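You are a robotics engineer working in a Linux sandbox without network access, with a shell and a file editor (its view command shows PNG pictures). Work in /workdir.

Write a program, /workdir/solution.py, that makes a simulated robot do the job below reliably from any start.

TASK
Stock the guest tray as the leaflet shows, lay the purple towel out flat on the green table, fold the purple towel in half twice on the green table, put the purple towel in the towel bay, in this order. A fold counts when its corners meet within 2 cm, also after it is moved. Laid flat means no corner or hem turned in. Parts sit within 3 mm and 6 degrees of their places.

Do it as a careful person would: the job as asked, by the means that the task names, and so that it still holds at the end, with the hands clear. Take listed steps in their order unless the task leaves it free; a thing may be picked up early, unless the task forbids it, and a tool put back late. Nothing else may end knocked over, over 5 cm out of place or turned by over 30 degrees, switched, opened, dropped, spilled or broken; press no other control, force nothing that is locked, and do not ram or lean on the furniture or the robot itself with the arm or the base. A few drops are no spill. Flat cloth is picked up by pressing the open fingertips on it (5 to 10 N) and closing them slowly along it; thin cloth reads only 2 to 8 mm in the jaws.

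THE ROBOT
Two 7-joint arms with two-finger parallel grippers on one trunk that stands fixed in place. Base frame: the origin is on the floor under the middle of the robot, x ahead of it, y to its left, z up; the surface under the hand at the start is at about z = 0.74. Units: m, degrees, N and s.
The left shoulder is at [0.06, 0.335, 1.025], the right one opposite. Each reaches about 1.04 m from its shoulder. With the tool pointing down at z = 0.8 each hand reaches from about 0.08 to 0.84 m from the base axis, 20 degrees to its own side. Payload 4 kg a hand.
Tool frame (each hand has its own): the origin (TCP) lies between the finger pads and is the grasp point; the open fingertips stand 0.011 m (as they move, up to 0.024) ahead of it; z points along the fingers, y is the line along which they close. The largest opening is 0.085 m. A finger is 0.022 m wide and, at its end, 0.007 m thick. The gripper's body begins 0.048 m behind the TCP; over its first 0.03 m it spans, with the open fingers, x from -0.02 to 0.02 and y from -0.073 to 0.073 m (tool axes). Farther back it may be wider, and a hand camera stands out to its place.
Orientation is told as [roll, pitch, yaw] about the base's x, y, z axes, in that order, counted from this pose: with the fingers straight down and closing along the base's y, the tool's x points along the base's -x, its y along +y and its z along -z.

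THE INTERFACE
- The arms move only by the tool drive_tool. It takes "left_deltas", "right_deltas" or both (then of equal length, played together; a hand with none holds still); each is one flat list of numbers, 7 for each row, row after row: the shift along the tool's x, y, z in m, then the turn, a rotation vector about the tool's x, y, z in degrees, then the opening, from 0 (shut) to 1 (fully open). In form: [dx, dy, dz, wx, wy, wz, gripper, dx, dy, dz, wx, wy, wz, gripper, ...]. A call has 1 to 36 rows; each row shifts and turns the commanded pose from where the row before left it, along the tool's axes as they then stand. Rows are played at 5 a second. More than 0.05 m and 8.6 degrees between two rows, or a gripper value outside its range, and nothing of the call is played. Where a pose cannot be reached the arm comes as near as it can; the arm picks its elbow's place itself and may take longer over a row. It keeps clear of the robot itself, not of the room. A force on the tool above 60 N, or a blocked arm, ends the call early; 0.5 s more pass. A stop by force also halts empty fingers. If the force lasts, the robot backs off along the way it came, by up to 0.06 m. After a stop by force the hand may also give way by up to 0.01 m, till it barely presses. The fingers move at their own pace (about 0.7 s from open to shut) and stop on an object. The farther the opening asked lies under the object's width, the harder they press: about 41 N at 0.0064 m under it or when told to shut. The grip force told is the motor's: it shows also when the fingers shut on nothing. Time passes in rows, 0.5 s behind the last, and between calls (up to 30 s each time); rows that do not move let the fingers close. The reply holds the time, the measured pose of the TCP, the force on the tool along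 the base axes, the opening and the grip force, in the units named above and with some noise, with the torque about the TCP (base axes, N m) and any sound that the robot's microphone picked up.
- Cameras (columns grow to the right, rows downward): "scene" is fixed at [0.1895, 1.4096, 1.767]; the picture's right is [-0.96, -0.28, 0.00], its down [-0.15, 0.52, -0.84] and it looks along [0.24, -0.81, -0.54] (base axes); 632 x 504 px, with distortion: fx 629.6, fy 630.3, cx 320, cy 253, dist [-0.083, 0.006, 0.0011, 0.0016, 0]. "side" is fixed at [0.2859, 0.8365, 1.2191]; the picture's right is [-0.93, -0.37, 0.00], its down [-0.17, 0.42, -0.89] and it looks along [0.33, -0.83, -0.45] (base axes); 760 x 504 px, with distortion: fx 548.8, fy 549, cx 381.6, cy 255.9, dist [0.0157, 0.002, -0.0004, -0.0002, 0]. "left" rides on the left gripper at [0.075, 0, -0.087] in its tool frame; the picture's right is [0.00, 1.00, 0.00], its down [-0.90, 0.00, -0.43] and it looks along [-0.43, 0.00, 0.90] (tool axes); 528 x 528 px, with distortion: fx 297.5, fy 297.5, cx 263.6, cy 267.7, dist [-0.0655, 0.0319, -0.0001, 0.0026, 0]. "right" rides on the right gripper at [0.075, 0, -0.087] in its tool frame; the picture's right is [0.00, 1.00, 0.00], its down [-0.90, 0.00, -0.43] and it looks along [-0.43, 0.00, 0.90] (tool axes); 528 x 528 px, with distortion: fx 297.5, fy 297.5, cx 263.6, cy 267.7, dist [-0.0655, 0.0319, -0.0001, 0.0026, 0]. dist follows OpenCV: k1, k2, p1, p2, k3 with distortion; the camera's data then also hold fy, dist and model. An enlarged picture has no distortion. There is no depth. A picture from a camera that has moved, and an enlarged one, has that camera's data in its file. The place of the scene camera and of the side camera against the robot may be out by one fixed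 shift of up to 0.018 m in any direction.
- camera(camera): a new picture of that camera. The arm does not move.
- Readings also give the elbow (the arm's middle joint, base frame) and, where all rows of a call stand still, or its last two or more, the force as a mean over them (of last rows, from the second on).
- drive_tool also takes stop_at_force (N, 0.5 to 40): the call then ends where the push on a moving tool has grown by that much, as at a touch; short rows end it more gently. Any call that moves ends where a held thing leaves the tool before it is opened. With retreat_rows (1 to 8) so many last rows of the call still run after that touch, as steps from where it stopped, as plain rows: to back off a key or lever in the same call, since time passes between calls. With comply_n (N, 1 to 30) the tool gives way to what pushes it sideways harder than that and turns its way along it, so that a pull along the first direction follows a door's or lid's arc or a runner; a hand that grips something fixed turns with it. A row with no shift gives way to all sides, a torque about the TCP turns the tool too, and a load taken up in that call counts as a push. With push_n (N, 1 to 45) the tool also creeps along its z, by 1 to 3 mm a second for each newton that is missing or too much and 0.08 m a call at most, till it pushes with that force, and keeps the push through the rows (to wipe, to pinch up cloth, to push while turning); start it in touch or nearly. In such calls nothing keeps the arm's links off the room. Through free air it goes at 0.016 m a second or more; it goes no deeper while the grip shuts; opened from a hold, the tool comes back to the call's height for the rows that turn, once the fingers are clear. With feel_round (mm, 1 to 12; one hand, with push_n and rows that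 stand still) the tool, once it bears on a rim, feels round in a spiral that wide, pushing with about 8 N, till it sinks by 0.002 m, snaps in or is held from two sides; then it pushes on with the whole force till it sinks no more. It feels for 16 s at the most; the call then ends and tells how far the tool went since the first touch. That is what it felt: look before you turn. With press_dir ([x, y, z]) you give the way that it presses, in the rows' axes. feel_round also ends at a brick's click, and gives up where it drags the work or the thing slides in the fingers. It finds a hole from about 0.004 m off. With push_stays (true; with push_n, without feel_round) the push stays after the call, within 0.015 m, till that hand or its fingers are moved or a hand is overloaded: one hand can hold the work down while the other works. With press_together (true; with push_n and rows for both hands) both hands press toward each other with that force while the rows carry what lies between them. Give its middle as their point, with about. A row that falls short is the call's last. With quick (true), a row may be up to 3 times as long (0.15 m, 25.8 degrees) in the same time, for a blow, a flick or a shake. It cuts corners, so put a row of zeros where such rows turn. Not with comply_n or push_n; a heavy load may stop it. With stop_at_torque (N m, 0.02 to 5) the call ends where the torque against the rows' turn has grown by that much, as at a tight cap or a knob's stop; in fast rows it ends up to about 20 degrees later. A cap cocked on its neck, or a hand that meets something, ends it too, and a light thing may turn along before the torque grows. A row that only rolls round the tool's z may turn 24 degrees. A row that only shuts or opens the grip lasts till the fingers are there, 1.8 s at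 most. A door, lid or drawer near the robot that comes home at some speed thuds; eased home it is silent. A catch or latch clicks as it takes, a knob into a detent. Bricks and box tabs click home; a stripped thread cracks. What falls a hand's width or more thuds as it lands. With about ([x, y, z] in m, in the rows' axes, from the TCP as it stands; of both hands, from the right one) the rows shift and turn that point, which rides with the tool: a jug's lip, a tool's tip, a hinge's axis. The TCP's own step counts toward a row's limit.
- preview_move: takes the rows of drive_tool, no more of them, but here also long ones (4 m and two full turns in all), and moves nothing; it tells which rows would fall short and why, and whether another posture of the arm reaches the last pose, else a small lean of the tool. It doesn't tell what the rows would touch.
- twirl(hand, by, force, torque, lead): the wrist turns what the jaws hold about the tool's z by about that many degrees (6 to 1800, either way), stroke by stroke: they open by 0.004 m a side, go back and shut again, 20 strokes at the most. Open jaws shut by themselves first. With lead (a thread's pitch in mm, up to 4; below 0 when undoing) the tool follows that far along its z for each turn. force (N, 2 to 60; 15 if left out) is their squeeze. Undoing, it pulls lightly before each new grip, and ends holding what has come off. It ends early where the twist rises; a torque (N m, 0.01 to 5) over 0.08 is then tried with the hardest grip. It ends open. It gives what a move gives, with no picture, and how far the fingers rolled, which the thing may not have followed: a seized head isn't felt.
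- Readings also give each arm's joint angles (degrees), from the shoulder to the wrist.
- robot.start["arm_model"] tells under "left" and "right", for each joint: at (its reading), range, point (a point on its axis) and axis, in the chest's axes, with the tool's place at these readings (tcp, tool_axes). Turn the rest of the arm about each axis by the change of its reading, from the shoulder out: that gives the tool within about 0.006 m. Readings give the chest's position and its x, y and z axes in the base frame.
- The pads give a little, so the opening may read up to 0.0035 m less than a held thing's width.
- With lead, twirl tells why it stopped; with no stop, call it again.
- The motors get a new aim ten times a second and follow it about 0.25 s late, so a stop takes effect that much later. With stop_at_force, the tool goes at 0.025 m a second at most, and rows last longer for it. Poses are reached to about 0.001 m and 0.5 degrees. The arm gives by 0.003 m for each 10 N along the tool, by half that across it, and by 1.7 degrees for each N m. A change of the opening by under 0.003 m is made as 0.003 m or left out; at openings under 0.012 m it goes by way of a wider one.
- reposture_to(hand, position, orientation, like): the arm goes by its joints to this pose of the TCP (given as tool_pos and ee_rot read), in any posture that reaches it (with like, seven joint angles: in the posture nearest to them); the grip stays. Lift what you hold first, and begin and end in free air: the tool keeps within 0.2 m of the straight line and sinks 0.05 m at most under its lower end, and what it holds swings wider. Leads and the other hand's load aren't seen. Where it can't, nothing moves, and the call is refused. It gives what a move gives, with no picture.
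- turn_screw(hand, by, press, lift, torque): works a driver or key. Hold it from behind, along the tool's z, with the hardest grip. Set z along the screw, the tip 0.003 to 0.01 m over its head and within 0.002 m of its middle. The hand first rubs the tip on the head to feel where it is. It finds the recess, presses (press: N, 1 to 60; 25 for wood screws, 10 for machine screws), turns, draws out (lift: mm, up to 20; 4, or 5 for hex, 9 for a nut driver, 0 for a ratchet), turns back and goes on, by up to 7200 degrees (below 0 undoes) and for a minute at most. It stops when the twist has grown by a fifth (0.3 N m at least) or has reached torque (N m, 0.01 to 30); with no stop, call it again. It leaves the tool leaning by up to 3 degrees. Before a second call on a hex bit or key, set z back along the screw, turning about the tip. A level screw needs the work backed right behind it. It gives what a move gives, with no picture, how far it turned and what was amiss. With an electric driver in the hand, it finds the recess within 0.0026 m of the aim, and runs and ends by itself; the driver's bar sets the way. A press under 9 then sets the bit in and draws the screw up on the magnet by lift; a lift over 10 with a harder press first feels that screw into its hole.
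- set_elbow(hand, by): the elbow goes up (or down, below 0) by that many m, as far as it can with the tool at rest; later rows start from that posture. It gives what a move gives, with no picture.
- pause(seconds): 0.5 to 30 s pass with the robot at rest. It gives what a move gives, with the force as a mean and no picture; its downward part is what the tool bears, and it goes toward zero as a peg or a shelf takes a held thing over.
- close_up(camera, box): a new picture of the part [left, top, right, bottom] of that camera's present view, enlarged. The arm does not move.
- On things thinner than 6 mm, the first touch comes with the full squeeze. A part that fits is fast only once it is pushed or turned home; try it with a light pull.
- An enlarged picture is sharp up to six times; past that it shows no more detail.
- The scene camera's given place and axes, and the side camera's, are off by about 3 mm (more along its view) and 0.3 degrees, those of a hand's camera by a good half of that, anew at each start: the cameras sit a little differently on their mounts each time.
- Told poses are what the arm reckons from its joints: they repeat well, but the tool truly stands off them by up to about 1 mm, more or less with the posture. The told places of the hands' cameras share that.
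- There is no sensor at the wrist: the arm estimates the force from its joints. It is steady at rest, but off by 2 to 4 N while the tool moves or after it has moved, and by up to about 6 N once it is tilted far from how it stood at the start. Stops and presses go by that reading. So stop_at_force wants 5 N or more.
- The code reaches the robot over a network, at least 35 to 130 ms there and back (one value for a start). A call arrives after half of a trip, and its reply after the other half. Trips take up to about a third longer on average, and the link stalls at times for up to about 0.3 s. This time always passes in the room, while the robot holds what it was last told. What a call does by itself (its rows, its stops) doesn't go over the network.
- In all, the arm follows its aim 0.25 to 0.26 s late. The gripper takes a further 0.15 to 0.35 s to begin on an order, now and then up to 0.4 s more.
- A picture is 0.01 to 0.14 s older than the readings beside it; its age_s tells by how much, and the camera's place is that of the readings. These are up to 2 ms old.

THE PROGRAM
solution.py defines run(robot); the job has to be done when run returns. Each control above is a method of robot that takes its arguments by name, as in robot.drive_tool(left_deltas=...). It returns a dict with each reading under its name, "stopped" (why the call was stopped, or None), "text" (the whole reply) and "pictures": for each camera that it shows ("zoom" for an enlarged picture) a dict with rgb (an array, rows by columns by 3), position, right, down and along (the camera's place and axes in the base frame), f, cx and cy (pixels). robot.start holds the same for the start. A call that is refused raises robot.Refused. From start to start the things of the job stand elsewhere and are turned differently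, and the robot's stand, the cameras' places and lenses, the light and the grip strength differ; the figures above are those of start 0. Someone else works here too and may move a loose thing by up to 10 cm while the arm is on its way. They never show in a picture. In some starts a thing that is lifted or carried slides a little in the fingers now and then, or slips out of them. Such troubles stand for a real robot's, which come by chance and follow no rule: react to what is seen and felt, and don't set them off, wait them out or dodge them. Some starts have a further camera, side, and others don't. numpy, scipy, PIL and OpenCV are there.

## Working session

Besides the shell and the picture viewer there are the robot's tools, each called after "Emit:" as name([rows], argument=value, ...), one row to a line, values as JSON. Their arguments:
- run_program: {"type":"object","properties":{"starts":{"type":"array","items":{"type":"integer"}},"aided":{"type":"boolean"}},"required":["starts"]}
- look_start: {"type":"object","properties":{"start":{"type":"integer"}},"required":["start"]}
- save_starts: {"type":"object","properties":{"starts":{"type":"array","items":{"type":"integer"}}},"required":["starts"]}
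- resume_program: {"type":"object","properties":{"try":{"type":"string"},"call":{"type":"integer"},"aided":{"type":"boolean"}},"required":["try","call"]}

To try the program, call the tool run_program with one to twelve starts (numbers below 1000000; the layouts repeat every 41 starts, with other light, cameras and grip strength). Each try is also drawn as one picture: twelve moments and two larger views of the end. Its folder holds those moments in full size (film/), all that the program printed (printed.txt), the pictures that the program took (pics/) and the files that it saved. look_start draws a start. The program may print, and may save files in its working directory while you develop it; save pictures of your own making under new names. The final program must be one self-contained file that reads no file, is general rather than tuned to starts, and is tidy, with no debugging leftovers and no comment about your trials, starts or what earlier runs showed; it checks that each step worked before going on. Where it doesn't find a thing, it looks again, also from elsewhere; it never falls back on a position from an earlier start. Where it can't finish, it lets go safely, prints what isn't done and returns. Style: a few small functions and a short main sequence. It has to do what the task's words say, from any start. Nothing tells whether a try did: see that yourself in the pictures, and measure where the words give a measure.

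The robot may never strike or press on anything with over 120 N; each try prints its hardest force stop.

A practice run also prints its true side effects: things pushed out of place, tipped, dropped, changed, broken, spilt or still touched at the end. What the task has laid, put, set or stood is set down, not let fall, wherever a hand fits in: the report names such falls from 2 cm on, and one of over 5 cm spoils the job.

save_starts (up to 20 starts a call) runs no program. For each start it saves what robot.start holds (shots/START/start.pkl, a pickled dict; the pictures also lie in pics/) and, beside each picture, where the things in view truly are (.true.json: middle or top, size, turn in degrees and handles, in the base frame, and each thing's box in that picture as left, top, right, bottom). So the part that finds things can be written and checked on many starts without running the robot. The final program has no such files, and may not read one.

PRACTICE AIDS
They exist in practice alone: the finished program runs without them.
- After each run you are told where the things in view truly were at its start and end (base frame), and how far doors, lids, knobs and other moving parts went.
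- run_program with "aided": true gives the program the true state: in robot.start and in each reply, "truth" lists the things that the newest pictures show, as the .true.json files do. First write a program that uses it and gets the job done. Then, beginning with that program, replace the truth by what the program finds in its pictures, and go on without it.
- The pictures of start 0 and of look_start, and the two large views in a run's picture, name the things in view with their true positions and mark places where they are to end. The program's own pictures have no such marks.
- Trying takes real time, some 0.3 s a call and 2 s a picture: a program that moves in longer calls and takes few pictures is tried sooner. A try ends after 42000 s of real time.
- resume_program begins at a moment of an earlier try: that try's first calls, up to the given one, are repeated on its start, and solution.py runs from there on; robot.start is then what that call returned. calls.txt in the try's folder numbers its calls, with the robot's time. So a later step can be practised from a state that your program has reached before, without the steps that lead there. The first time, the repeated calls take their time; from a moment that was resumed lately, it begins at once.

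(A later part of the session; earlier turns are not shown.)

```bash
cd /workdir && cat src/e_scene.py src/f_planning.py
```

```text
# ---------------------------------------------------------------- the scene

@dataclass(eq=False)
class Thing:
    name: str
    shape: Shape
    frame: np.ndarray = None  # where it was last seen
    lost: bool = True

    @property
    def middle(self):
        return place(self.frame, self.shape.middle)

    def covers(self, points):
        """Whether points lie within its footprint."""
        return self.frame is not None and (abs(place(inverse(self.frame), points)) < self.shape.size / 2)[..., :2].all(-1)


@dataclass(eq=False)
class Part(Thing):
    seat: tuple = None  # where it belongs, in the tray's frame (mm)
    rim: float = TRAY_TOP  # the height at which it enters its seat (mm)
    pinch: float = 0  # how high above its foot the fingertips end (mm)
    width: float = None  # what the jaws close on, if it is round (mm)
    seated: bool = False

    @property
    def depth(self):
        """How far it goes into its seat."""
        return (self.rim - self.seat[2]) / 1000


def parts_in_order():
    """The leaflet's steps."""
    return [Part('cup', CUP, seat=(*CUP_HOLE, 14), pinch=52, width=56),
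            Part('lid', LID, seat=(*CUP_HOLE, 83), rim=89, pinch=15.5, width=15),
            *[Part('toothbrush box', BOX, seat=(*slot, 5), pinch=126) for slot in BOX_SLOTS],
            Part('soap dish', DISH, seat=(*DISH_RECESS, 21), pinch=9),
            Part('soap', SOAP, seat=(*DISH_RECESS, 24), rim=39, pinch=16),
            Part('shampoo', BLUE_BOTTLE, seat=(*BOTTLE_HOLES[0], 5), pinch=50, width=30),
            Part('body wash', PINK_BOTTLE, seat=(*BOTTLE_HOLES[1], 5), pinch=50, width=30)]


LOOKOUTS = [((0.41, 0.14), (0.41, -0.2)), ((0.61, 0.28), (0.63, -0.36)), ((0.45, 0.38), (0.48, -0.52))]
PARKING = {'left': (0.45, 0.38), 'right': (0.48, -0.52)}
TOUR_SHIFTS = [(0, 0), (0, -0.03), (0.02, -0.08), (-0.03, 0.07)]
LEVEL = (20, 20, 1, 0.2, 0.2, 5)
LOOSE = (10, 10, 4, 8, 8, 15)
TIPPED = [turn(Y, 90), turn(X, 90), turn(X, 180)]


class Scene:
    """What the hand cameras have shown of the table and the things on it."""

    def __init__(self, arms):
        self.arms = arms
        self.tray, self.board, self.leaflet = Thing('tray', TRAY), Thing('board', BOARD), Thing('leaflet', LEAFLET)
        self.parts = parts_in_order()
        self.holders = []
        self.mounts, self.balances = {}, {}
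        self.table = self.bare = self.towel = np.zeros(GRID.shape[:2], bool)
        self.tours = 0

    def shoot(self, hand):
        picture = self.arms.call('camera', camera=hand.name)['pictures'][hand.name]
        hand.resume()
        return picture, hand.aim, min(hand.reading('width'), JAWS)

    def look(self, hand):
        return View(*self.shoot(hand), self.mounts[hand], self.balances[hand])

    def lookout(self, hand, spot, height=1.1):
        """A pose from which the hand's camera looks out over the table."""
        point = np.array([*spot, height])
        return tool_pose(point, heading(point - hand.shoulder) + 30 * hand.side)

    def tour(self):
        """Pictures from all lookouts, taken from somewhat other places on each tour."""
        shift = TOUR_SHIFTS[self.tours % len(TOUR_SHIFTS)]
        self.tours += 1
        shots = {hand: [] for hand in self.arms.hands}
        for spots in LOOKOUTS:
            for hand, spot in sorted(zip(self.arms.hands, spots), key=lambda pair: pair[0].side * pair[0].aim[1, 3]):
                travel(self, hand, self.lookout(hand, np.add(spot, shift)), JAWS).play()
            for hand in self.arms.hands:
                shots[hand].append(self.shoot(hand))
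        return shots

    def settle_in(self):
        """Take a known posture, calibrate both cameras and find everything."""
        for hand, spot in zip(self.arms.hands, LOOKOUTS[0]):
            hand.reposture(self.lookout(hand, spot))
        shots = self.tour()
        for hand, taken in shots.items():
            self.mounts[hand] = camera_mount(taken)
            table = np.median([View(*shot, self.mounts[hand]).table_colour() for shot in taken], axis=0)
            self.balances[hand] = np.array([0.6, 0.75, 0.66]) / table
        self.survey(shots)
        self.holders = [Thing('holder', HOLDER, part.frame) for part in self.parts if part.shape is BOX and not part.lost]

    def survey(self, shots):
        """Find everything in the pictures of a tour."""
        views = [View(*shot, self.mounts[hand], self.balances[hand]) for hand in shots for shot in shots[hand]]
        self.map_table(views)
        for thing in (self.tray, self.board):
            self.update(thing, views)
        if self.leaflet.lost:
            self.find_leaflet(views)
        for part in sorted(self.parts, key=lambda part: part.lost):
            if part.seated:
                part.frame = pose(self.seat(part)[:3, 3], part.frame[:3, :3])
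            else:
                self.update(part, views)

    def seat(self, part):
        return self.tray.frame @ pose(np.array(part.seat) / 1000)

    @property
    def bay(self):
        return self.tray.frame @ pose(np.array([*BAY, 5]) / 1000)

    def map_table(self, views):
        """Renew, where these views show it, the maps of the table top, its bare parts and the towel."""
        seen = np.any([view.sees(GRID) for view in views], axis=0)
        green = overhead(views, [view.coloured(TABLE_COLOUR) for view in views], GRID) > 0.3
        purple = overhead(views, [view.coloured(TOWEL_COLOUR) for view in views], GRID + 0.01 * Z) > 0.4
        if not self.table.any():
            self.table = cv2.fillConvexPoly(np.uint8(self.table), cv2.convexHull(cv2.findNonZero(np.uint8(largest(green)))), 1) > 0
        self.bare = np.where(seen, green, self.bare) & self.table
        self.towel = largest(np.where(seen, purple, self.towel) & self.table)

    def find_leaflet(self, views):
        """Its foot is the longest edge of a large white patch that faces the robot."""
        white = overhead(views, [view.coloured(LEAFLET.colour) for view in views], GRID) > 0.5
        patch = largest(ndimage.binary_closing(white & self.table & (GRID[..., 0] > 0.55), iterations=2))
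        if patch.sum() * CELL ** 2 > 0.01:
            corners = polygon(patch)
            sides = [(a, b) for a, b in zip(corners, np.roll(corners, -1, axis=0)) if abs(heading(b - a) + 90) < 40]
            for a, b in sorted(sides, key=lambda side: distance(*side))[-1:]:
                guess = pose((a + b) / 2, turn(Z, heading(b - a))) @ pose(Y * LEAFLET.size[1] / 2)
                self.leaflet.frame, self.leaflet.lost = match(LEAFLET, [guess], views, 0.04, LEVEL)[1], False

    def others(self, part):
        """The middles of the parts that this one must not be taken for."""
        return [other.middle for other in self.parts
                if other is not part and not other.lost and {other.shape, part.shape} != {DISH, SOAP}]

    def sightings(self, thing, views):
        """Matches for a thing: first where it was, then farther off, and for a part in any attitude."""
        shape = thing.shape
        if isinstance(thing, Part):
            yield from self.part_sightings(thing, views)
        elif thing.frame is None:
            yield max(search(shape, views, self.table, np.eye(3), TABLE, LEVEL, 3), key=by_score, default=(0, None))
        else:
            views = [view.without(part for part in self.parts if part.seated) for view in views]
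            yield match(shape, [thing.frame], views, 0.01, LEVEL)
            yield match(shape, rocked(shape, thing.frame, np.outer(range(-45, 46, 5), Z)), views, 0.13, LEVEL)

    def part_sightings(self, part, views):
        """The scores favour the place where the part was, and an upright attitude."""
        shape, shun = part.shape, self.others(part)
        zone = ndimage.binary_dilation(self.table, iterations=6) & ~np.asarray(self.leaflet.covers(GRID))
        views = [view.without(other for other in self.parts if other.seated and other.shape is shape) for view in views]
        if not part.lost:
            score, frame = match(shape.lit(part.frame), [part.frame], views, 0.012, LOOSE, shun)
            yield score * (1.25 if score > 0.55 else 1), frame
        for floor, handicap in ((TABLE + 0.005, 1), (TABLE + 0.025, 0.95)):
            for score, frame in search(shape, views, zone, np.eye(3), floor, LOOSE, 14 if shape is LID else 6, shun):
                yield handicap * score, frame
            for tips, odds in ((TIPPED[:2 if shape.symmetry else 1], 0.9), (TIPPED[2:], 0.75)):
                for found in zip(*(search(shape, views, zone, tip, floor, LOOSE, 5, shun) for tip in tips)):
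                    score, frame = max(found, key=by_score)
                    yield odds * handicap * score, frame

    def update(self, thing, views):
        """Find a thing in these views. One that is out of their sight stays as it was known."""
        if thing.frame is not None and not thing.lost:
            points = place(thing.frame, thing.shape.points)
            if max(view.sees(points).mean() for view in views) < 0.7:
                return
        score, frame = best_of(self.sightings(thing, views))
        note('update', thing.name, round(score, 2), frame is not None and show(frame))  #dev
        thing.lost = score < LIKELY
        if not thing.lost:
            thing.frame = by_print(frame, views) if thing.shape is BOX and lies(frame) else frame


def largest(mask):
    labels, count = ndimage.label(ndimage.binary_opening(mask))
    return labels == 1 + np.argmax(np.bincount(labels.ravel(), minlength=2)[1:])


def polygon(mask, tolerance=0.008):
    """The corners of the convex outline of a patch of the table's grid, counterclockwise."""
    hull = cv2.convexHull(np.float32(GRID[mask][:, :2]))
    return np.insert(np.float64(cv2.approxPolyDP(hull, tolerance, True)[:, 0]), 2, TABLE, axis=1)

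# ---------------------------------------------------------------- planning

BACK_OFF = 0.065
PICK_ROOM, PUT_ROOM = 0.016, 0.009  # how much wider than a part the jaws open
APART = 0.21  # how far a working hand keeps from the parked one
LEANS = sorted(range(-165, 181, 15), key=abs)


@lru_cache(maxsize=None)
def hand_points(millimetres):
    """Points all over the gripper's surface at this opening."""
    points = []
    for low, high in hand_blocks(millimetres / 1000):
        spacing = 0.007 if high[2] > -0.02 else 0.014
        grid = np.array(list(itertools.product(*(np.linspace(a, b, 2 + int((b - a) / spacing)) for a, b in zip(low, high)))))
        points.append(grid[(np.isclose(grid, low) | np.isclose(grid, high)).any(1)])
    return np.vstack(points)


def backed(tool, by=BACK_OFF):
    return tool @ pose(-Z * by)


def at_least(tool, height):
    return moved(tool, Z * max(0, height - tool[2, 3]))


class Obstacles:
    """Everything known to be in a hand's way, as boxes and upright cylinders."""

    def __init__(self, scene, but=None, towel=False):
        self.blocks = [(pose((0, 0, -0.5)), np.array([0.17, 0.6, 0.4]), 0)]  # the robot's own stand
        for thing in [scene.tray, scene.board, scene.leaflet, *scene.holders, *scene.parts]:
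            if thing.frame is not None and thing is not but:
                for block in thing.shape.blocks or thing.shape.solids:
                    half = np.ptp(block, axis=0) / 2
                    self.add(thing.frame @ pose(block.min(0) + half), half, 0 if thing.shape.symmetry else half[0])
        if towel and scene.towel.any():
            middle, size, yaw = cv2.minAreaRect(np.float32(GRID[scene.towel][:, :2]))
            self.add(pose((*middle, TABLE), turn(Z, yaw)), np.array([size[0] / 2, size[1] / 2, 0.04]), 0.02)

    def add(self, frame, half, corner):
        self.blocks.append((inverse(frame), half, corner))

    def gaps(self, points):
        """How near the points come to the table and to each block."""
        middle = (points.min(0) + points.max(0)) / 2
        radius = distance(points.max(0), middle)
        gaps = [points[:, 2].min() - TABLE]
        for into, half, corner in self.blocks:
            if np.linalg.norm(np.maximum(abs(place(into, middle)) - half, 0)) < radius + 0.03:
                x, y, z = (abs(place(into, points)) - half + (corner, corner, 0)).T
                side = np.hypot(np.maximum(x, 0), np.maximum(y, 0)) - corner
                gaps.append(np.hypot(np.maximum(side, 0), np.maximum(z, 0)).min())
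        return np.array(gaps)


def routes(hand, goal):
    """The corners of ways to a pose: straight ones and then ones that swing aside, the lowest first."""
    aside = np.cross(Z, unit(flat(goal[:3, 3] - hand.aim[:3, 3])))
    for detour, height in itertools.product((0, 0.1, -0.1), np.arange(min(hand.aim[2, 3], goal[2, 3]), 1.16, 0.015)):
        over = at_least(goal, height)
        via = moved(over, detour * aside)
        if not detour or keeps_its_side(hand, via):
            yield [within_reach(hand, corner) for corner in (at_least(hand.aim, height), via, over, goal)]


def travel(scene, hand, goal, opening=None):
    """Queue a move to a pose, by the first route that passes everything."""
    obstacles = Obstacles(scene, but=hand.load, towel=True)
    points = hand_points(round(1000 * max(hand.opening, opening or 0)))
    if hand.load:
        load = hand.load.shape
        points = np.vstack([points, place(hand.held, load.points[::3]), place(hand.held, (load.points[::3] + load.middle) / 2)])

    def gap(tool):
        return min(obstacles.gaps(place(tool, points)).min(), hand.posture(tool)[1] - 0.24)

    def passes(route, margin):
        start, yaw = hand.aim, hand.yaw
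        for corner, need in zip(route, (min(margin, gap(start)) - 0.003, margin, margin, min(margin, gap(goal)) - 0.003)):
            way, yaw = hand.path(start, yaw, corner, 0.02)
            if any(gap(tool) < need for tool in way):
                return False
            start = corner
        return True

    clear = (route for margin in (0.018, 0.006) for route in routes(hand, goal) if passes(route, margin))
    route = next(clear, None) or [within_reach(hand, corner) for corner in (at_least(hand.aim, 1.15), at_least(goal, 1.15), goal)]
    if len(route) < 4 or not passes(route, 0.018) or not np.allclose(route[1], route[2]): note('ROUTE', hand.name, len(route), [mm(c[:3, 3]) for c in route], round(gap(hand.aim), 3), round(gap(goal), 3))  #dev
    for corner in route:
        if not np.allclose(corner, hand.aim, atol=1e-5):
            hand.go(corner, opening, 0.025 if hand.load else 0.045).step(hand.aim)
    return hand


def within_reach(hand, tool):
    """The pose, drawn in toward the shoulder if the arm is too short for it."""
    while hand.posture(tool)[1] > 0.73:
        tool = moved(tool, 0.003 * unit(flat(hand.shoulder - backed(tool, WRIST_TO_TOOL)[:3, 3])))
    return tool


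def keeps_its_side(hand, tool):
    ends = place(tool, [0 * Z, -WRIST_TO_TOOL * Z])
    return (hand.side * (ends[:, 1] - PARKING[hand.other.name][1])).min() > APART


def park(scene, hand):
    spot = scene.lookout(hand, PARKING[hand.name])
    if not np.allclose(hand.aim, spot, atol=0.02):
        travel(scene, hand, spot, JAWS)
    hand.arrive()


@dataclass
class Plan:
    """A way to move a part: the tool's pose in the part's frame, and the part's pose at the end."""
    cost: float
    hand: Hand
    grip: np.ndarray
    width: float
    goal: np.ndarray


def cheapest(plans):
    return min(plans, key=lambda plan: plan.cost, default=None)


def grips(part, lean):
    """(tool pose in the part's frame, width) for each direction in which the jaws can close on it."""
    sine, cosine, middle = abs(np.sin(np.radians(lean))), np.cos(np.radians(lean)), part.shape.middle
    tips = middle + (Z * (part.pinch + 8 * sine) / 1000 - middle) * cosine
    for angle in range(0, 360, 90 if part.shape.symmetry else 15):
        width = part.width / 1000 if part.width else part.shape.size[1 - angle // 90 % 2]
        past_axis = (min(width, 0.056) - 0.015) / 4 * sine ** 2
        yield backed(pose(tips, turn(Z, angle) @ turn(Y, lean) @ DOWN), tip_ahead(width) - past_axis), width


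class Planner:
    """Chooses how to take hold of one part, so that the hand is clear both there and at the goal."""

    def __init__(self, scene, part):
        self.scene, self.part, self.costs = scene, part, {}
        self.obstacles = Obstacles(scene, but=part)

    def cost(self, hand, tool, width, room):
        key = hand, width, room, (np.round(tool, 3) + 0.0).tobytes()
        if key not in self.costs:
            self.costs[key] = np.inf
            if tool[2, 2] < -0.45 and keeps_its_side(hand, tool) and hand.reaches(tool) and hand.reaches(backed(tool)):
                opened = hand_points(round(1000 * min(width + room, JAWS)))
                points = [place(backed(tool, by), opened) for by in (0, 0.03, BACK_OFF)]
                gaps = self.obstacles.gaps(np.vstack(points + [place(tool, hand_points(round(1000 * width)))]))
                if gaps.min() > 0.0008:
                    _, span, _, _, winding = hand.posture(tool)
                    self.costs[key] = (2 * np.square(np.maximum(1 - gaps / 0.015, 0)).sum()
                                       + max(abs(winding) - 150, 0) / 30 + max(span - 0.69, 0) * 10)
        return self.costs[key]

    def viewing(self, tool, goal):
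        """What it costs if the camera at this pose has a poor view of the seat and the tray."""
        camera, hole = place(tool, CAMERA_MOUNT) + Z * self.part.depth, goal[:3, 3] + Z * self.part.depth
        hidden = self.obstacles.gaps(np.linspace(camera, hole, 30)[:-6]).min() < 0.003
        return 2.5 * hidden + angle_between(flat(tool[:3, 0]), flat(self.scene.tray.middle - hole)) / 90

    def plans(self, hand, start, goals, seating=False):
        """The possible plans to take the part from a pose to one of the goals."""
        found = []
        for lean in LEANS:
            if found and cheapest(found).cost < abs(lean) / 15 + 1.5:
                break
            for grip, width in grips(self.part, lean):
                pick = start @ grip
                if abs(pick[2, 1]) > 0.4 or np.isinf(self.cost(hand, pick, width, PICK_ROOM)):
                    continue
                yaw = hand.unwound(pick)
                cost = (self.cost(hand, pick, width, PICK_ROOM) + abs(lean) / 20 + abs(yaw - hand.yaw) / 500
                        + 2 * abs(pick[2, 1]) + max(angle_between(pick[:3, 2], -Z) - 45, 0) / 20)
                for goal in goals:
                    put = goal @ grip
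                    total = cost + self.cost(hand, put, width, PUT_ROOM)
                    if np.isfinite(total):
                        total += abs(hand.unwound(put) - yaw) / 400 + (self.viewing(put, goal) if seating else 0)
                        found.append(Plan(total, hand, grip, width, goal))
        return found

    def to_seat(self, start):
        """The best plan for the right hand to take the part from this pose to its seat, if any."""
        seat, shape = self.scene.seat(self.part), self.part.shape
        goals = [seat @ pose(rotation=turn(Z, spin)) for spin in range(0, 360, 360 if shape.label else shape.symmetry or 15)]
        return cheapest(self.plans(self.scene.arms.right, start, goals, seating=True))

    def to_relay(self):
        """The best plan to stand the part where the right hand can take it on from, if any."""
        shape = self.part.shape
        for spot, hand in itertools.product(relay_spots(self.scene, self.part), self.scene.arms.hands):
            goals = [pose(spot, turn(Z, yaw)) for yaw in range(0, 360, 15)]
            plans = self.plans(hand, self.part.frame, goals)
            best = [cheapest(plan for plan in plans if plan.goal is goal) for goal in goals]
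            best = sorted(filter(None, best), key=lambda plan: plan.cost)[:24 if shape.label else 12 if shape.symmetry else 1]
            options = [(plan.cost + onward.cost, plan) for plan in best if (onward := self.to_seat(plan.goal))]
            if options:
                return min(options, key=by_score)[1]
        return None

    def to_turn_over(self):
        """The best plan to lay an awkward part down on its side, turned so that it can be stood up, if any."""
        hands, shape = self.scene.arms.hands, self.part.shape
        for spot in relay_spots(self.scene, self.part):
            upright = [pose(spot, turn(Z, yaw)) for yaw in range(0, 360, 45)]
            options = []
            for yaw, tip in itertools.product(range(0, 360, 30), TIPPED[:2 if shape.symmetry else 1]):
                goals = [resting(shape, turn(Z, yaw) @ tip @ turn(Z, roll), spot, TABLE)
                         for roll in range(0, 360, 180 if shape.symmetry else 30)]
                there = cheapest(plan for hand in hands for plan in self.plans(hand, self.part.frame, goals))
                onward = there and cheapest(plan for hand in hands for plan in self.plans(hand, there.goal, upright))
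                options += [(there.cost + onward.cost, there)] if onward else []
            if options:
                return min(options, key=by_score)[1]
        return None


def relay_spots(scene, part):
    """Bare spots of the table that both hands reach, the roomiest first."""
    bare = scene.bare.copy()
    for other in scene.parts:
        if other.frame is not None:
            near = np.linalg.norm(flat(GRID - other.middle), axis=-1) < 0.04
            bare = bare | near & scene.table & ~scene.towel if other is part and part.frame[2, 3] < TABLE + 0.003 else bare & ~near
    room = ndimage.distance_transform_edt(ndimage.binary_closing(bare, iterations=2)) * CELL
    worth = np.minimum(room, 0.055) + 0.3 * np.minimum(ndimage.distance_transform_edt(scene.table) * CELL, 0.15)
    worth -= 0.04 * abs(GRID[..., 1] - (scene.tray.middle[1] + 0.42)) + 0.1 * np.maximum(GRID[..., 0] - 0.5, 0)
    for hand in scene.arms.hands:
        away = np.linalg.norm(flat(GRID - hand.shoulder), axis=-1)
        worth -= np.maximum(away - 0.66, 0) + np.maximum(0.33 - away, 0)
    worth[(room < 0.035) | (GRID[..., 1] > PARKING['left'][1] - APART - 0.02)] = -1
    for _ in range(3):
        spot = GRID[np.unravel_index(worth.argmax(), worth.shape)]
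        if worth.max() > -1:
            yield spot
        worth[np.linalg.norm(GRID - spot, axis=-1) < 0.06] = -1
```

```bash
cd /workdir && cat src/g_parts.py src/y_dev.py src/z_main.py
```

```text
# ---------------------------------------------------------------- stocking the tray

NUDGES = np.array([(0, 0, 0), (0, 0, 0), (1, 0, 0), (0, 1, 0), (-1, 0, 0), (0, -1, 0), (1, -1, 0), (-1, 1, 0), (1, 1, 0), (-1, -1, 0)]) * 0.0007
CORNER_FIRST = [(-3, 4, 12), (-3, -2, 12), (3, -2.5, 12), (3, -5, 11), (2, -8, 6), (0, -11, 0)]  # outward, up (mm), lean


def tidied(part, frame):
    """A fitted pose made exact where the part plainly stands level. A round part keeps its spin, or is given one."""
    rotation = frame[:3, :3]
    if not part.shape.symmetry and lies(frame):
        rotation = turn(Z, heading(rotation[:, 2])) @ turn(Y, tilt_of(frame))
    elif not part.shape.symmetry:
        rotation = turn(swing(part.frame[:3, 2], rotation[:, 2])) @ part.frame[:3, :3]
    if tilt_of(frame) < 3:
        rotation = turn(swing(rotation[:, 2], Z)) @ rotation
    return pose(place(frame, part.shape.middle), rotation) @ pose(-part.shape.middle)


def either_way_up(scene, part, view):
    """The fit of the part near where it was, end for end if that matches better."""
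    shape, fits = part.shape.bare(), []
    ends = (0,) if part.shape in (BOX, SOAP) else (0, 180)
    for guess, end in zip(rocked(shape, part.frame, np.outer(ends, part.frame[:3, 1])), ends):
        score, frame = match(shape, [guess], [view], 0.012, LOOSE, scene.others(part))
        fits.append((score + 0.06 * outline(shape, frame, view)[2].any() - 0.03 * bool(end), score, frame))
    note('close', part.name, [round(f[1], 2) for f in fits], show(max(fits, key=by_score)[2]))  #dev
    return max(fits, key=by_score)[1:]


def close_look(scene, hand, part, tool, opening):
    """Hover at a pose and fit the part from there. One that rests on the table or board is fitted as just that."""
    park(scene, hand.other)
    travel(scene, hand, tool, min(opening, JAWS)).arrive()
    view, shape = scene.look(hand), part.shape.bare()
    score, frame = either_way_up(scene, part, view)
    middle = place(frame, shape.middle)
    floor = TABLE + (BOARD.size[2] if scene.board.covers(middle) else 0)
    rolls = (0, 90) if shape.symmetry and lies(frame) else (0,)
    levels = [resting(shape, levelled(frame[:3, :3] @ turn(Z, roll)), middle, floor) for roll in rolls]
    level_score, level = match(shape, levels, [view], 0.008, (5, 5, 0.1, 0.1, 0.1, 10))
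    note('  level', round(level_score, 2), show(level), truly(scene, part, level))  #dev
    if level_score > score - 0.06:
        score, frame = level_score, level
    keep(view, part.name + '_close', [(part.shape, frame)])  #dev
    part.lost = score < (SURE if shape.label else 0.5)
    if part.lost:
        raise Trouble(f'the {part.name} is no longer where it was')
    part.frame = tidied(part, frame)
    return view


def find_label(scene, hand, part):
    """Look at a standing bottle from one side after another; tells whether its label has been seen."""
    for _ in range(4):
        planner = Planner(scene, part)
        tools = [part.frame @ grip for grip, width in grips(part, 0)
                 if np.isfinite(planner.cost(hand, part.frame @ grip, width, PICK_ROOM))]
        if not tools:
            break
        tool = min(tools, key=lambda tool: abs(angle_between(tool[:3, 0], -part.frame[:3, 1]) - 35))
        view = close_look(scene, hand, part, backed(tool), part.shape.size[0] + PICK_ROOM)
        if tilt_of(part.frame) > 1:
            break
        part.frame = by_label(part.shape, part.frame, view)
        note('label', show(part.frame), truly(scene, part, part.frame))  #dev
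        if angle_between(flat(view.position - part.middle), -part.frame[:3, 1]) < 80:
            return True
    return False


def squeeze(hand, part, width):
    """Close on a part no harder than it takes: a toothbrush box would be crushed by jaws that shut."""
    hand.grip(width - (0.0045 if part.shape is BOX else 0.0028))
    if hand.reading('grip_force') < 9:
        hand.grip(hand.opening - 0.0032)
    if abs(hand.reading('width') - width) > 0.004 or not hand.holds():
        raise Trouble(f'the fingers missed the {part.name}')


def pick(scene, part, plan, replan):
    """Hover over the part, look again, take hold of it and queue the lift."""
    hand = plan.hand
    for _ in range(3):
        hover = backed(part.frame @ plan.grip)
        expected = part.frame
        close_look(scene, hand, part, hover, plan.width + PICK_ROOM)
        if angle_between(expected[:3, 2], part.frame[:3, 2]) > 45:
            raise Trouble(f'the {part.name} lies the other way round')
        if np.isinf(Planner(scene, part).cost(hand, part.frame @ plan.grip, plan.width, PICK_ROOM)):
            plan = replan()
        if plan is None or plan.hand is not hand:
            raise Trouble(f'the {part.name} lies otherwise than it seemed')
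        error = inverse(hover) @ backed(part.frame @ plan.grip)
        if np.linalg.norm(error[:3, 3]) < 0.03 and np.linalg.norm(rotvec(error[:3, :3])) < 25:
            break
    grasp = part.frame @ plan.grip
    hand.go(backed(grasp, BACK_OFF - 0.015), min(plan.width + PICK_ROOM, JAWS), 0.015).play()
    if hand.go(grasp, stride=0.005).play(stop_at_force=10):
        raise Trouble(f'the fingers met something over the {part.name}')
    squeeze(hand.go(grasp), part, plan.width)
    note('grip', part.name, plan.width, hand.reading('width'), hand.reading('grip_force'), rel(hand.measured(), grasp, grasp[:3, :3]), hand.reading('joint angles'))  #dev
    error = inverse(hand.aim) @ grasp  # the jaws make up for the rest of the arm's error
    hand.load, hand.held = part, pose(error[:3, 3] * (1, 0, 1), turn(Y, rotvec(error[:3, :3])[1])) @ inverse(plan.grip)
    part.seated = False
    DEV['fresh'] = True  #dev
    hand.shift(0.024 * (part.frame[:3, 2] if tilt_of(part.frame) < 20 else Z), stride=0.012)
    return plan


def look_in_hand(hand, view):
    """Find how the held part sits in the jaws: where it was, unless it has clearly slid. Tells whether it was found."""
    tool, shape = hand.aim, hand.load.shape.bare()
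    axes, expected = tool[:3, :3], tool @ hand.held
    score, frame = match(shape, [expected], [view], 0.002, (2, 0.6, 0.05, 0.4, 0.4, 0.3), axes=axes)
    slid = [moved(tool @ pose(rotation=turn(Y, angle)) @ hand.held, -Z * drop)
            for angle in range(-15, 16, 3) for drop in np.arange(0, 0.013, 0.002)]
    slid_score, slid_frame = match(shape, slid, [view], 0.003, (2, 0.6, 2, 0.5, 3, 0.5), axes=axes)
    note('in hand', hand.load.name, round(score, 2), rel(frame, expected, axes), '| slid', round(slid_score, 2), rel(slid_frame, expected, axes))  #dev
    note('   exp', truly(None, hand.load, expected), 'fit', truly(None, hand.load, frame)[9:27], 'slid', truly(None, hand.load, slid_frame)[9:27])  #dev
    if slid_score > score + 0.08 + 0.008 * angle_between(slid_frame[:3, 2], frame[:3, 2]):
        note('SLID')  #dev
        score, frame = slid_score, slid_frame
    if score > 0.35:
        hand.held = inverse(tool) @ frame
    hand.load.frame = tool @ hand.held
    return score > 0.35


def lower(hand, goal, force=7, beyond=0.008):
    """Go down until the held part bears on something; tells how far above the goal it ended."""
    hand.go(moved(goal, -beyond * Z), stride=0.002).play(stop_at_force=force)
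    return ((hand.aim - goal) @ hand.held)[2, 3]


def release(hand):
    """Open the jaws a little and queue the way back."""
    hand.load.frame = hand.aim @ hand.held
    hand.load = None
    hand.grip(hand.reading('width') + PUT_ROOM)
    hand.go(backed(hand.aim), stride=0.022)


def set_down(scene, hand, goal):
    """Carry the held part to a pose on the table and leave it there."""
    part = hand.load
    travel(scene, hand, moved(goal @ inverse(hand.held), 0.022 * Z)).arrive()
    view = scene.look(hand)
    keep(view, part.name + '_relay', [(part.shape, hand.aim @ hand.held)])  #dev
    look_in_hand(hand, view)
    tool = goal @ inverse(hand.held)
    hand.go(moved(tool, 0.008 * Z), stride=0.007).play()
    above = lower(hand, tool, beyond=tool[2, 3] - TABLE)
    note('set down', round(above * 1000, 1), hand.reading('force'))  #dev
    if above > 0.01:
        raise Trouble(f'something is in the way of the {part.name}')
    release(hand)
    part.frame = goal


def put_aside(scene, hand):
    """Set the held part down on a free spot of the table, upright if the grip allows it."""
    part, grip = hand.load, inverse(hand.held)
    planner = Planner(scene, part)
    for tip, spot in itertools.product([np.eye(3), levelled((hand.aim @ hand.held)[:3, :3])], relay_spots(scene, part)):
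        goals = [resting(part.shape, turn(Z, yaw) @ tip, spot, TABLE) for yaw in range(0, 360, 15)]
        costs = [planner.cost(hand, goal @ grip, hand.reading('width'), PUT_ROOM) + abs(hand.unwound(goal @ grip) - hand.yaw) / 400
                 for goal in goals]
        if np.isfinite(min(costs)):
            return set_down(scene, hand.shift(0.025 * Z, stride=0.012), goals[np.argmin(costs)])


def sight_tray(scene, view, spot):
    """Fit the tray anew, so that a spot on its top (mm) is just where this view shows it."""
    rest = view.without(part for part in scene.parts if part.seated or part is scene.arms.right.load)
    score, frame = match(TRAY, [scene.tray.frame], [rest], 0.01, (5, 5, 0.5, 0.1, 0.1, 2))
    note('tray', round(score, 2), show(frame), 'moved', mm(10 * (frame - scene.tray.frame)[:2, 3]))  #dev
    if score < 0.36 + 20 * distance(frame[:3, 3], scene.tray.frame[:3, 3]):
        raise Trouble('the tray is no longer where it was')
    spot = np.array([*spot, TRAY_TOP]) / 1000
    seen = view.on_level(view.project(place(frame, spot)), TABLE + spot[2])
    scene.tray.frame = pose(seen, turn(Z, heading(frame[:3, 0]))) @ pose(-spot)


def sight_seat(scene, hand):
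    """Fit the held part and the tray in one picture, so that they share the camera's errors."""
    view = scene.look(hand)
    found = look_in_hand(hand, view)
    keep(view, hand.load.name + '_seat', [(hand.load.shape, hand.load.frame), (TRAY, scene.tray.frame)])  #dev
    if not found:
        raise Trouble(f'the {hand.load.name} has shifted in the fingers')
    sight_tray(scene, view, hand.load.seat[:2])


def corner_first(scene, hand, home, attempt):
    """Lean a box over its slot, and queue the rest: a corner dips in, slides into the slot's corner, and the box is righted."""
    part, planner = hand.load, Planner(scene, hand.load)
    ways = []
    for side in (X + Y, X - Y, Y - X, -X - Y):
        corner, mouth = side * part.shape.size / 2, home @ hand.held @ pose(Z * part.depth)
        way = [mouth @ pose(corner + (side * out + Z * up) / 1000, turn(np.cross(Z, side), lean)) @ pose(-corner) @ inverse(hand.held)
               for out, up, lean in CORNER_FIRST]
        ways.append((planner.cost(hand, way[2], hand.reading('width'), 0), way))
    ways = [way for cost, way in sorted(ways, key=by_score) if np.isfinite(cost)] or [[moved(home, Z * (part.depth + 0.003))]]
    note('   corners', len(ways), len(ways[0]))  #dev
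    first, *rest = ways[attempt % len(ways)]
    hand.go(first, stride=0.012).play()
    for tool in rest:
        hand.go(tool, stride=0.01)


def seat(scene, hand, spin):
    """Lower the held part into its seat in small steps; where it catches on the rim, look and try again."""
    part = hand.load

    def over(height, nudge=(0, 0, 0)):
        foot = moved(scene.seat(part) @ spin, Z * (part.depth + height) + flat(hand.aim[:3, :3] @ nudge))
        return foot @ inverse(hand.held)

    planned = over(-part.depth)
    travel(scene, hand, over(0.018)).arrive()
    sight_seat(scene, hand)
    for attempt, nudge in enumerate(NUDGES):
        home = over(-part.depth)
        turned = angle_between(home[:3, 2], planned[:3, 2]) > 4
        if turned and np.isinf(Planner(scene, part).cost(hand, home, hand.reading('width'), PUT_ROOM)):
            raise Trouble(f'the {part.name} has turned in the fingers')
        hand.go(over(0.008), stride=0.006).play()
        sight_seat(scene, hand)
        home = over(-part.depth, nudge)
        if part.shape is BOX:
            corner_first(scene, hand, home, attempt)
        else:
            for height in (0.005, 0.003):
                hand.go(over(height, nudge)).play()
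            hand.go(over(0.0015, nudge))
        if fault(part): lower(hand.go(over(0.0015, np.array([0.003, 0, 0]) * DEV['rng'].choice((1, -1)))), over(-part.depth), 9); return release(hand)  #dev
        above = lower(hand, home)
        note('lowered', part.name, round(above * 1000, 1), rel(hand.aim @ hand.held, home @ hand.held, hand.aim[:3, :3]), hand.reading('force'), hand.reading('joint angles'))  #dev
        if 0.0015 < above < 0.7 * part.depth:
            above = lower(hand, home, 11)
            note('  again', round(above * 1000, 1))  #dev
        if above < -0.0065:
            raise Trouble(f'there is nothing under the {part.name}')
        if above < 0.45 * part.depth:
            return release(hand)
        if above > 0.7 * part.depth and part.shape is not BOX:
            hand.held = inverse(hand.aim) @ moved(hand.aim @ hand.held, Z * (part.depth - above))
        hand.shift(Z * max(0.004, part.depth - above), stride=0.004)
    raise Trouble(f'the {part.name} would not go into its seat')


def check_seated(scene, hand, part):
    """Look from two places whether the part is in its seat, and not perched on the rim or cocked."""
    views, sideways = [scene.look(hand)], hand.aim[:3, 1]
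    toward_shoulder = np.sign(sideways @ (hand.shoulder - hand.aim[:3, 3]))
    travel(scene, hand, within_reach(hand, moved(hand.aim, 0.07 * toward_shoulder * sideways + 0.04 * Z))).play()
    views.append(scene.look(hand))
    home = pose(scene.seat(part)[:3, 3], levelled(part.frame[:3, :3]))
    deep = part.depth > 0.01
    shape, cocked = part.shape.bare(above=part.depth * deep), 1 if deep else 4
    score, frame = match(shape, [home], views, 0.003, (2, 2, 0.5, 0.5, 0.5, 3))
    perched = [moved(home, Z * part.depth * share) for share in ((0, 1) if deep else (0, 0.5, 1))]
    rival = match(shape, perched, views, 0.005, (3, 3, 2, cocked, cocked, 3))
    note('check seated/free', round(score, 2), round(rival[0], 2))  #dev
    if rival[0] > score + 0.06:
        score, frame = rival
    off = place(frame, shape.middle) - place(home, shape.middle)
    note('check', part.name, round(score, 2), mm(off * 10), round(tilt_of(frame), 1), truly(scene, part, frame))  #dev
    for k, view in enumerate(views): keep(view, part.name + '_check%d' % k, [(part.shape, home)])  #dev
    part.seated = score > LIKELY and tilt_of(frame) < 4.5 and np.linalg.norm(flat(off)) < 0.004 and off[2] < 0.4 * part.depth
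    part.frame = home if part.seated else frame
    if not part.seated:
        raise Trouble(f'the {part.name} does not sit in its place')


def relay(scene, part):
    """Stand a part where the right hand can take it on from, or else turn it so that it can be stood up."""
    def choose():
        planner = Planner(scene, part)
        return planner.to_relay() or (planner.to_turn_over() if tilt_of(part.frame) > 45 else None)

    plan = choose()
    if plan is None:
        part.lost = True
        raise Trouble(f'neither hand can get at the {part.name}')
    note('relay', part.name, plan.hand.name, round(plan.cost, 2), show(plan.goal), 'grip', show(plan.grip))  #dev
    plan = pick(scene, part, plan, choose)
    set_down(scene, plan.hand, plan.goal)


def seating_plan(scene, part):
    """How the right hand can take the part to its seat from where it stands, if it can."""
    part.frame = tidied(part, part.frame)
    if tilt_of(part.frame) > 1 or part.shape.label and not find_label(scene, scene.arms.right, part):
        return None
    return Planner(scene, part).to_seat(part.frame)


def stock(scene, part):
    """Bring one part to its seat: by way of a relay spot, unless the right hand can take it as it stands."""
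    left, right = scene.arms.hands
    scene.update(part, [scene.look(left)])
    for thing in (scene.tray, part):
        if thing.lost:
            raise Trouble(f'the {thing.name} is not to be seen')
    for _ in range(4):
        if plan := seating_plan(scene, part):
            break
        relay(scene, part)
    else:
        raise Trouble(f'the {part.name} could not be stood up')
    note('seat', part.name, round(plan.cost, 2), 'grip', show(plan.grip))  #dev
    plan = pick(scene, part, plan, lambda: Planner(scene, part).to_seat(part.frame))
    seat(scene, right, pose(rotation=scene.seat(part)[:3, :3].T @ plan.goal[:3, :3]))
    right.play()
    check_seated(scene, right, part)
import time, pickle, traceback  #dev
DEV = {'n': 0, 't0': time.time(), 'scene': None, 'last': {}}  #dev
def show(T):  #dev
    return '%s yaw %.1f tilt %.1f' % (np.round(T[:3, 3] * 1000, 1), heading(T[:3, 0]), angle_between(T[:3, 2], Z))  #dev
def note(*a):  #dev
    s = DEV['scene']  #dev
    if s: print('[%d %.0f %.0f]' % (DEV['n'], s.arms.latest['clock'], time.time() - DEV['t0']), *a, file=open('log.txt', 'a'), flush=True)  #dev
def watch(scene):  #dev
    DEV['rng'] = np.random.default_rng(int(abs(sum(scene.arms.latest['left_tool_pos'])) * 1e4)); DEV['scene'] = scene; call = scene.arms.call  #dev
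    def spy(control, **k):  #dev
        DEV['n'] += 1; r = call(control, **k)  #dev
        if control == 'camera': DEV['shot'] = r['pictures'][k['camera']]  #dev
        for t in r.get('truth') or []:  #dev
            if 'centre' in t:  #dev
                old = DEV['last'].setdefault(t['name'], []); held = [h.load.name for h in scene.arms.hands if h.load]  #dev
                if old and min(distance(o, t['centre']) for o in old) > 0.01 and not held and DEV['n'] > 3 and 'towel' not in t['name']: note('TRUTH moved', t['name'], t['centre'], t.get('yaw'), t.get('tilt'))  #dev
                old.append(t['centre'])  #dev
        DEV['truth'] = r.get('truth') or DEV.get('truth'); DEV['all'] = (DEV.get('all', []) + [(DEV['n'], r.get('truth'))] * (control == 'camera'))[-6:]  #dev
        return r  #dev
    scene.arms.call = spy  #dev
def truly(scene, part, frame):  #dev
    m = place(frame, part.shape.middle); ts = [t for t in DEV.get('truth') or [] if 'centre' in t and 'size' in t and abs(t['size'][0] - part.shape.size[0]) < 0.0016 and abs(t['size'][2] - part.shape.size[2]) < 0.002]  #dev
    if not ts: return ''  #dev
    t = min(ts, key=lambda t: distance(m, t['centre'])); return 'TRUE err %s yaw %s tilt %s z %s' % (np.round((m - t['centre']) * 1000, 1), t['yaw'], t['tilt'], t['centre'][2])  #dev
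def keep(view, name, items):  #dev
    s = DEV['scene']  #dev
    pickle.dump(dict(truth=DEV.get('truth'), widths={h.name: h.reading('width') for h in s.arms.hands}, rgb=np.uint8(np.clip(view.rgb * 200, 0, 255)), position=view.position, matrix=view.matrix, free=np.packbits(view.free), items=[([k for k, v in globals().items() if v is a][0], b) for a, b in items], held={h.name: h.held for h in s.arms.hands}, tools={h.name: h.measured() for h in s.arms.hands}), open('v%03d_%s.pkl' % (DEV['n'], name.replace(' ', '')), 'wb'))  #dev
def rel(F, E, axes):  #dev
    return '%s r%s' % (np.round((F[:3, 3] - E[:3, 3]) @ axes * 1000, 1), np.round(rotvec(F[:3, :3] @ E[:3, :3].T) @ axes, 1))  #dev
def dump(scene):  #dev
    pickle.dump(dict(all=DEV.get('all'), latest={k: v for k, v in scene.arms.latest.items() if k != 'pictures'}, things=[(t.name, t.frame, t.lost, getattr(t, 'seated', None)) for t in [scene.tray, scene.board, scene.leaflet, *scene.parts]], holders=[t.frame for t in scene.holders], maps=[np.packbits(m > 0) for m in (scene.table, scene.bare, scene.towel)], mounts={h.name: m for h, m in scene.mounts.items()}, balances={h.name: m for h, m in scene.balances.items()}), open('s%03d.pkl' % DEV['n'], 'wb'))  #dev
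def tnote(tag, what=None, views=None):  #dev
    s = DEV['scene']  #dev
    if not s: return  #dev
    if DEV['film'] and not views and (DEV['film'] is True or tag in DEV['film']):  #dev
        p = s.arms.robot.start['pictures']; cam = 'side' if 'side' in p else 'scene'; p = p[cam]  #dev
        low = min(s.arms.hands, key=lambda h: h.aim[2, 3]).aim[:3, 3]; c = np.array([p['right'], p['down'], p['along']]) @ (low - (0, 0, 0.04) - p['position'])  #dev
        u, v, h = p['f'] * c[0] / c[2] + p['cx'], p['f'] * c[1] / c[2] + p['cy'], p['f'] * 0.15 / c[2]; H, W = p['rgb'].shape[:2]  #dev
        with suppress(Trouble): cv2.imwrite('t%03d_%s.jpg' % (DEV['n'], tag.replace(' ', '')), cv2.resize(s.arms.call('close_up', camera=cam, box=[int(max(0, u - 1.3 * h)), int(max(0, v - h)), int(min(W, u + 1.3 * h)), int(min(H, v + h))])['pictures']['zoom']['rgb'][..., 2::-1], (416, 320), interpolation=cv2.INTER_AREA))  #dev
    t = [t for t in DEV.get('truth') or [] if t['name'] == 'purple towel' and 'own_corners' in t]  #dev
    note('TOWEL', tag, *([np.int32(np.round(what.corners[:, :2] * 1000)).tolist(), np.int32(what.lengths * 1000), round(what.area, 4)] if views else [what or '']))  #dev
    if t: note('   true', np.int32(np.round(np.array(t[0]['own_corners']) * 1000)).tolist(), t[0]['lies_open'], t[0]['top_z'])  #dev
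    if views: pickle.dump(dict(true=t and t[0]['own_corners'], towel=GRID[s.towel].mean(0), views=[(np.uint8(np.clip(v.rgb * 200, 0, 255)), v.position, v.matrix, np.packbits(v.free)) for v in views]), open('w%03d.pkl' % DEV['n'], 'wb'))  #dev
    if views:  #dev
        c = what.middle; g = c + np.arange(0.2, -0.2, -0.001)[:, None, None] * X + np.arange(0.2, -0.2, -0.001)[:, None] * Y + 0.01 * Z  #dev
        im = np.uint8(np.clip(overhead(views, [v.rgb * v.free[..., None] for v in views], g[..., None, :].repeat(1, 2)[:, :, 0]) if 0 else sum(sample(v.rgb * v.free[..., None], v.project(g)) for v in views) / np.maximum(sum(v.sees(g) * 1.0 for v in views), 1)[..., None], 0, 1) * 255).copy()  #dev
        px = lambda q: (int(200 - (q[1] - c[1]) * 1000), int(200 - (q[0] - c[0]) * 1000))  #dev
        for q in what.corners: cv2.circle(im, px(q), 3, (255, 255, 0), 1)  #dev
        for q in (t[0]['own_corners'] if t else []): cv2.circle(im, px(q), 2, (255, 0, 0), -1)  #dev
        cv2.imwrite('t%03d_%s.jpg' % (DEV['n'], tag), im[..., ::-1])  #dev
def fault(part):  #dev
    if part.shape in (DISH, LID) and DEV['rng'].random() < DEV['faults'] and not DEV.get(part.name): DEV[part.name] = 1; note('INJECT fault', part.name); return True  #dev
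def inject(arms, options):  #dev
    for hand in arms.hands:  #dev
        if DEV.get('fresh') and isinstance(hand.load, Part) and hand.rows:  #dev
            DEV['fresh'] = False; k = int(DEV['rng'].integers(5, 15)); n = DEV.setdefault('slips ' + hand.load.name, [0])  #dev
            if DEV['rng'].random() < DEV['slips'] and len(hand.rows) > k + 1 and n[0] < 2:  #dev
                n[0] += 1; rows = hand.rows[:k] + [r[:6] + [min(1, r[6] + 0.15)] for r in hand.rows[k:k + 2]]; hand.opening = rows[-1][6] * JAWS  #dev
                arms.call('drive_tool', **{hand.name + '_deltas': [float(v) for r in rows for v in r]}); hand.resume()  #dev
                note('INJECT slip', hand.load.name, 'row', k, show(hand.aim @ hand.held)); raise Trouble('injected slip')  #dev
def mm(a): return np.int32(np.round(np.array(a) * 1000)).tolist()  #dev


# ---------------------------------------------------------------- the job

def free_hand(scene, hand):
    """Set down whatever the hand holds, and draw the open jaws back."""
    with suppress(Trouble):
        hand.resume()
        hand.arrive()
    for _ in range(2):
        if hand.holds() and isinstance(hand.load, Part):
            with suppress(Trouble):
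                put_aside(scene, hand)
                hand.play()
    if hand.holds():
        hand.shift(Z * (TABLE - hand.aim[2, 3]), stride=0.004).play(stop_at_force=6)
    if hand.load:
        hand.load.frame, hand.load.lost, hand.load = None, True, None
    if hand.aim[2, 3] < 1:
        hand.grip(max(hand.reading('width') + PUT_ROOM, 0.025))
        hand.go(within_reach(hand, backed(hand.aim, 0.05)), stride=0.02).play()


def free_hands(scene):
    for hand in scene.arms.hands:
        with suppress(Trouble):
            free_hand(scene, hand)


def persist(scene, attempts, step, *arguments):
    """Do a step; after trouble, free the hands, look at everything afresh and try again."""
    for attempt in range(attempts):
        try:
            if attempt:
                free_hands(scene)
                scene.survey(scene.tour())
                dump(scene)  #dev
            return step(scene, *arguments)
        except (Trouble, ValueError) as trouble:
            note('Trouble:', repr(trouble) if isinstance(trouble, Trouble) else traceback.format_exc())  #dev
            print(f'Trouble: {trouble}')
    raise Trouble('too many attempts')


def run(robot):
    scene = Scene(Arms(robot))
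    watch(scene)  #dev
    steps = [(f'seat the {part.name}', 12, stock, part) for part in scene.parts]
    steps += [('lay the towel flat and fold it', 4, fold_toward), ('fold the towel again', 4, fold_across),
              ('put the towel in the bay', 4, stow)]
    if DEV['only']: steps = [step for step in steps if any(word in step[0] for word in DEV['only'])]  #dev
    steps = [(step[0], min(step[1], DEV['attempts']), *step[2:]) for step in steps]  #dev
    try:
        scene.settle_in()
        dump(scene)  #dev
        while steps:
            persist(scene, *steps[0][1:])
            steps.pop(0)
    except (Trouble, ValueError) as trouble:
        print(f'Stopped ({trouble}). Not done: ' + '; '.join(step[0] for step in steps))
    free_hands(scene)
    for hand in scene.arms.hands:
        with suppress(Trouble):
            park(scene, hand)
    note('end')  #dev
```

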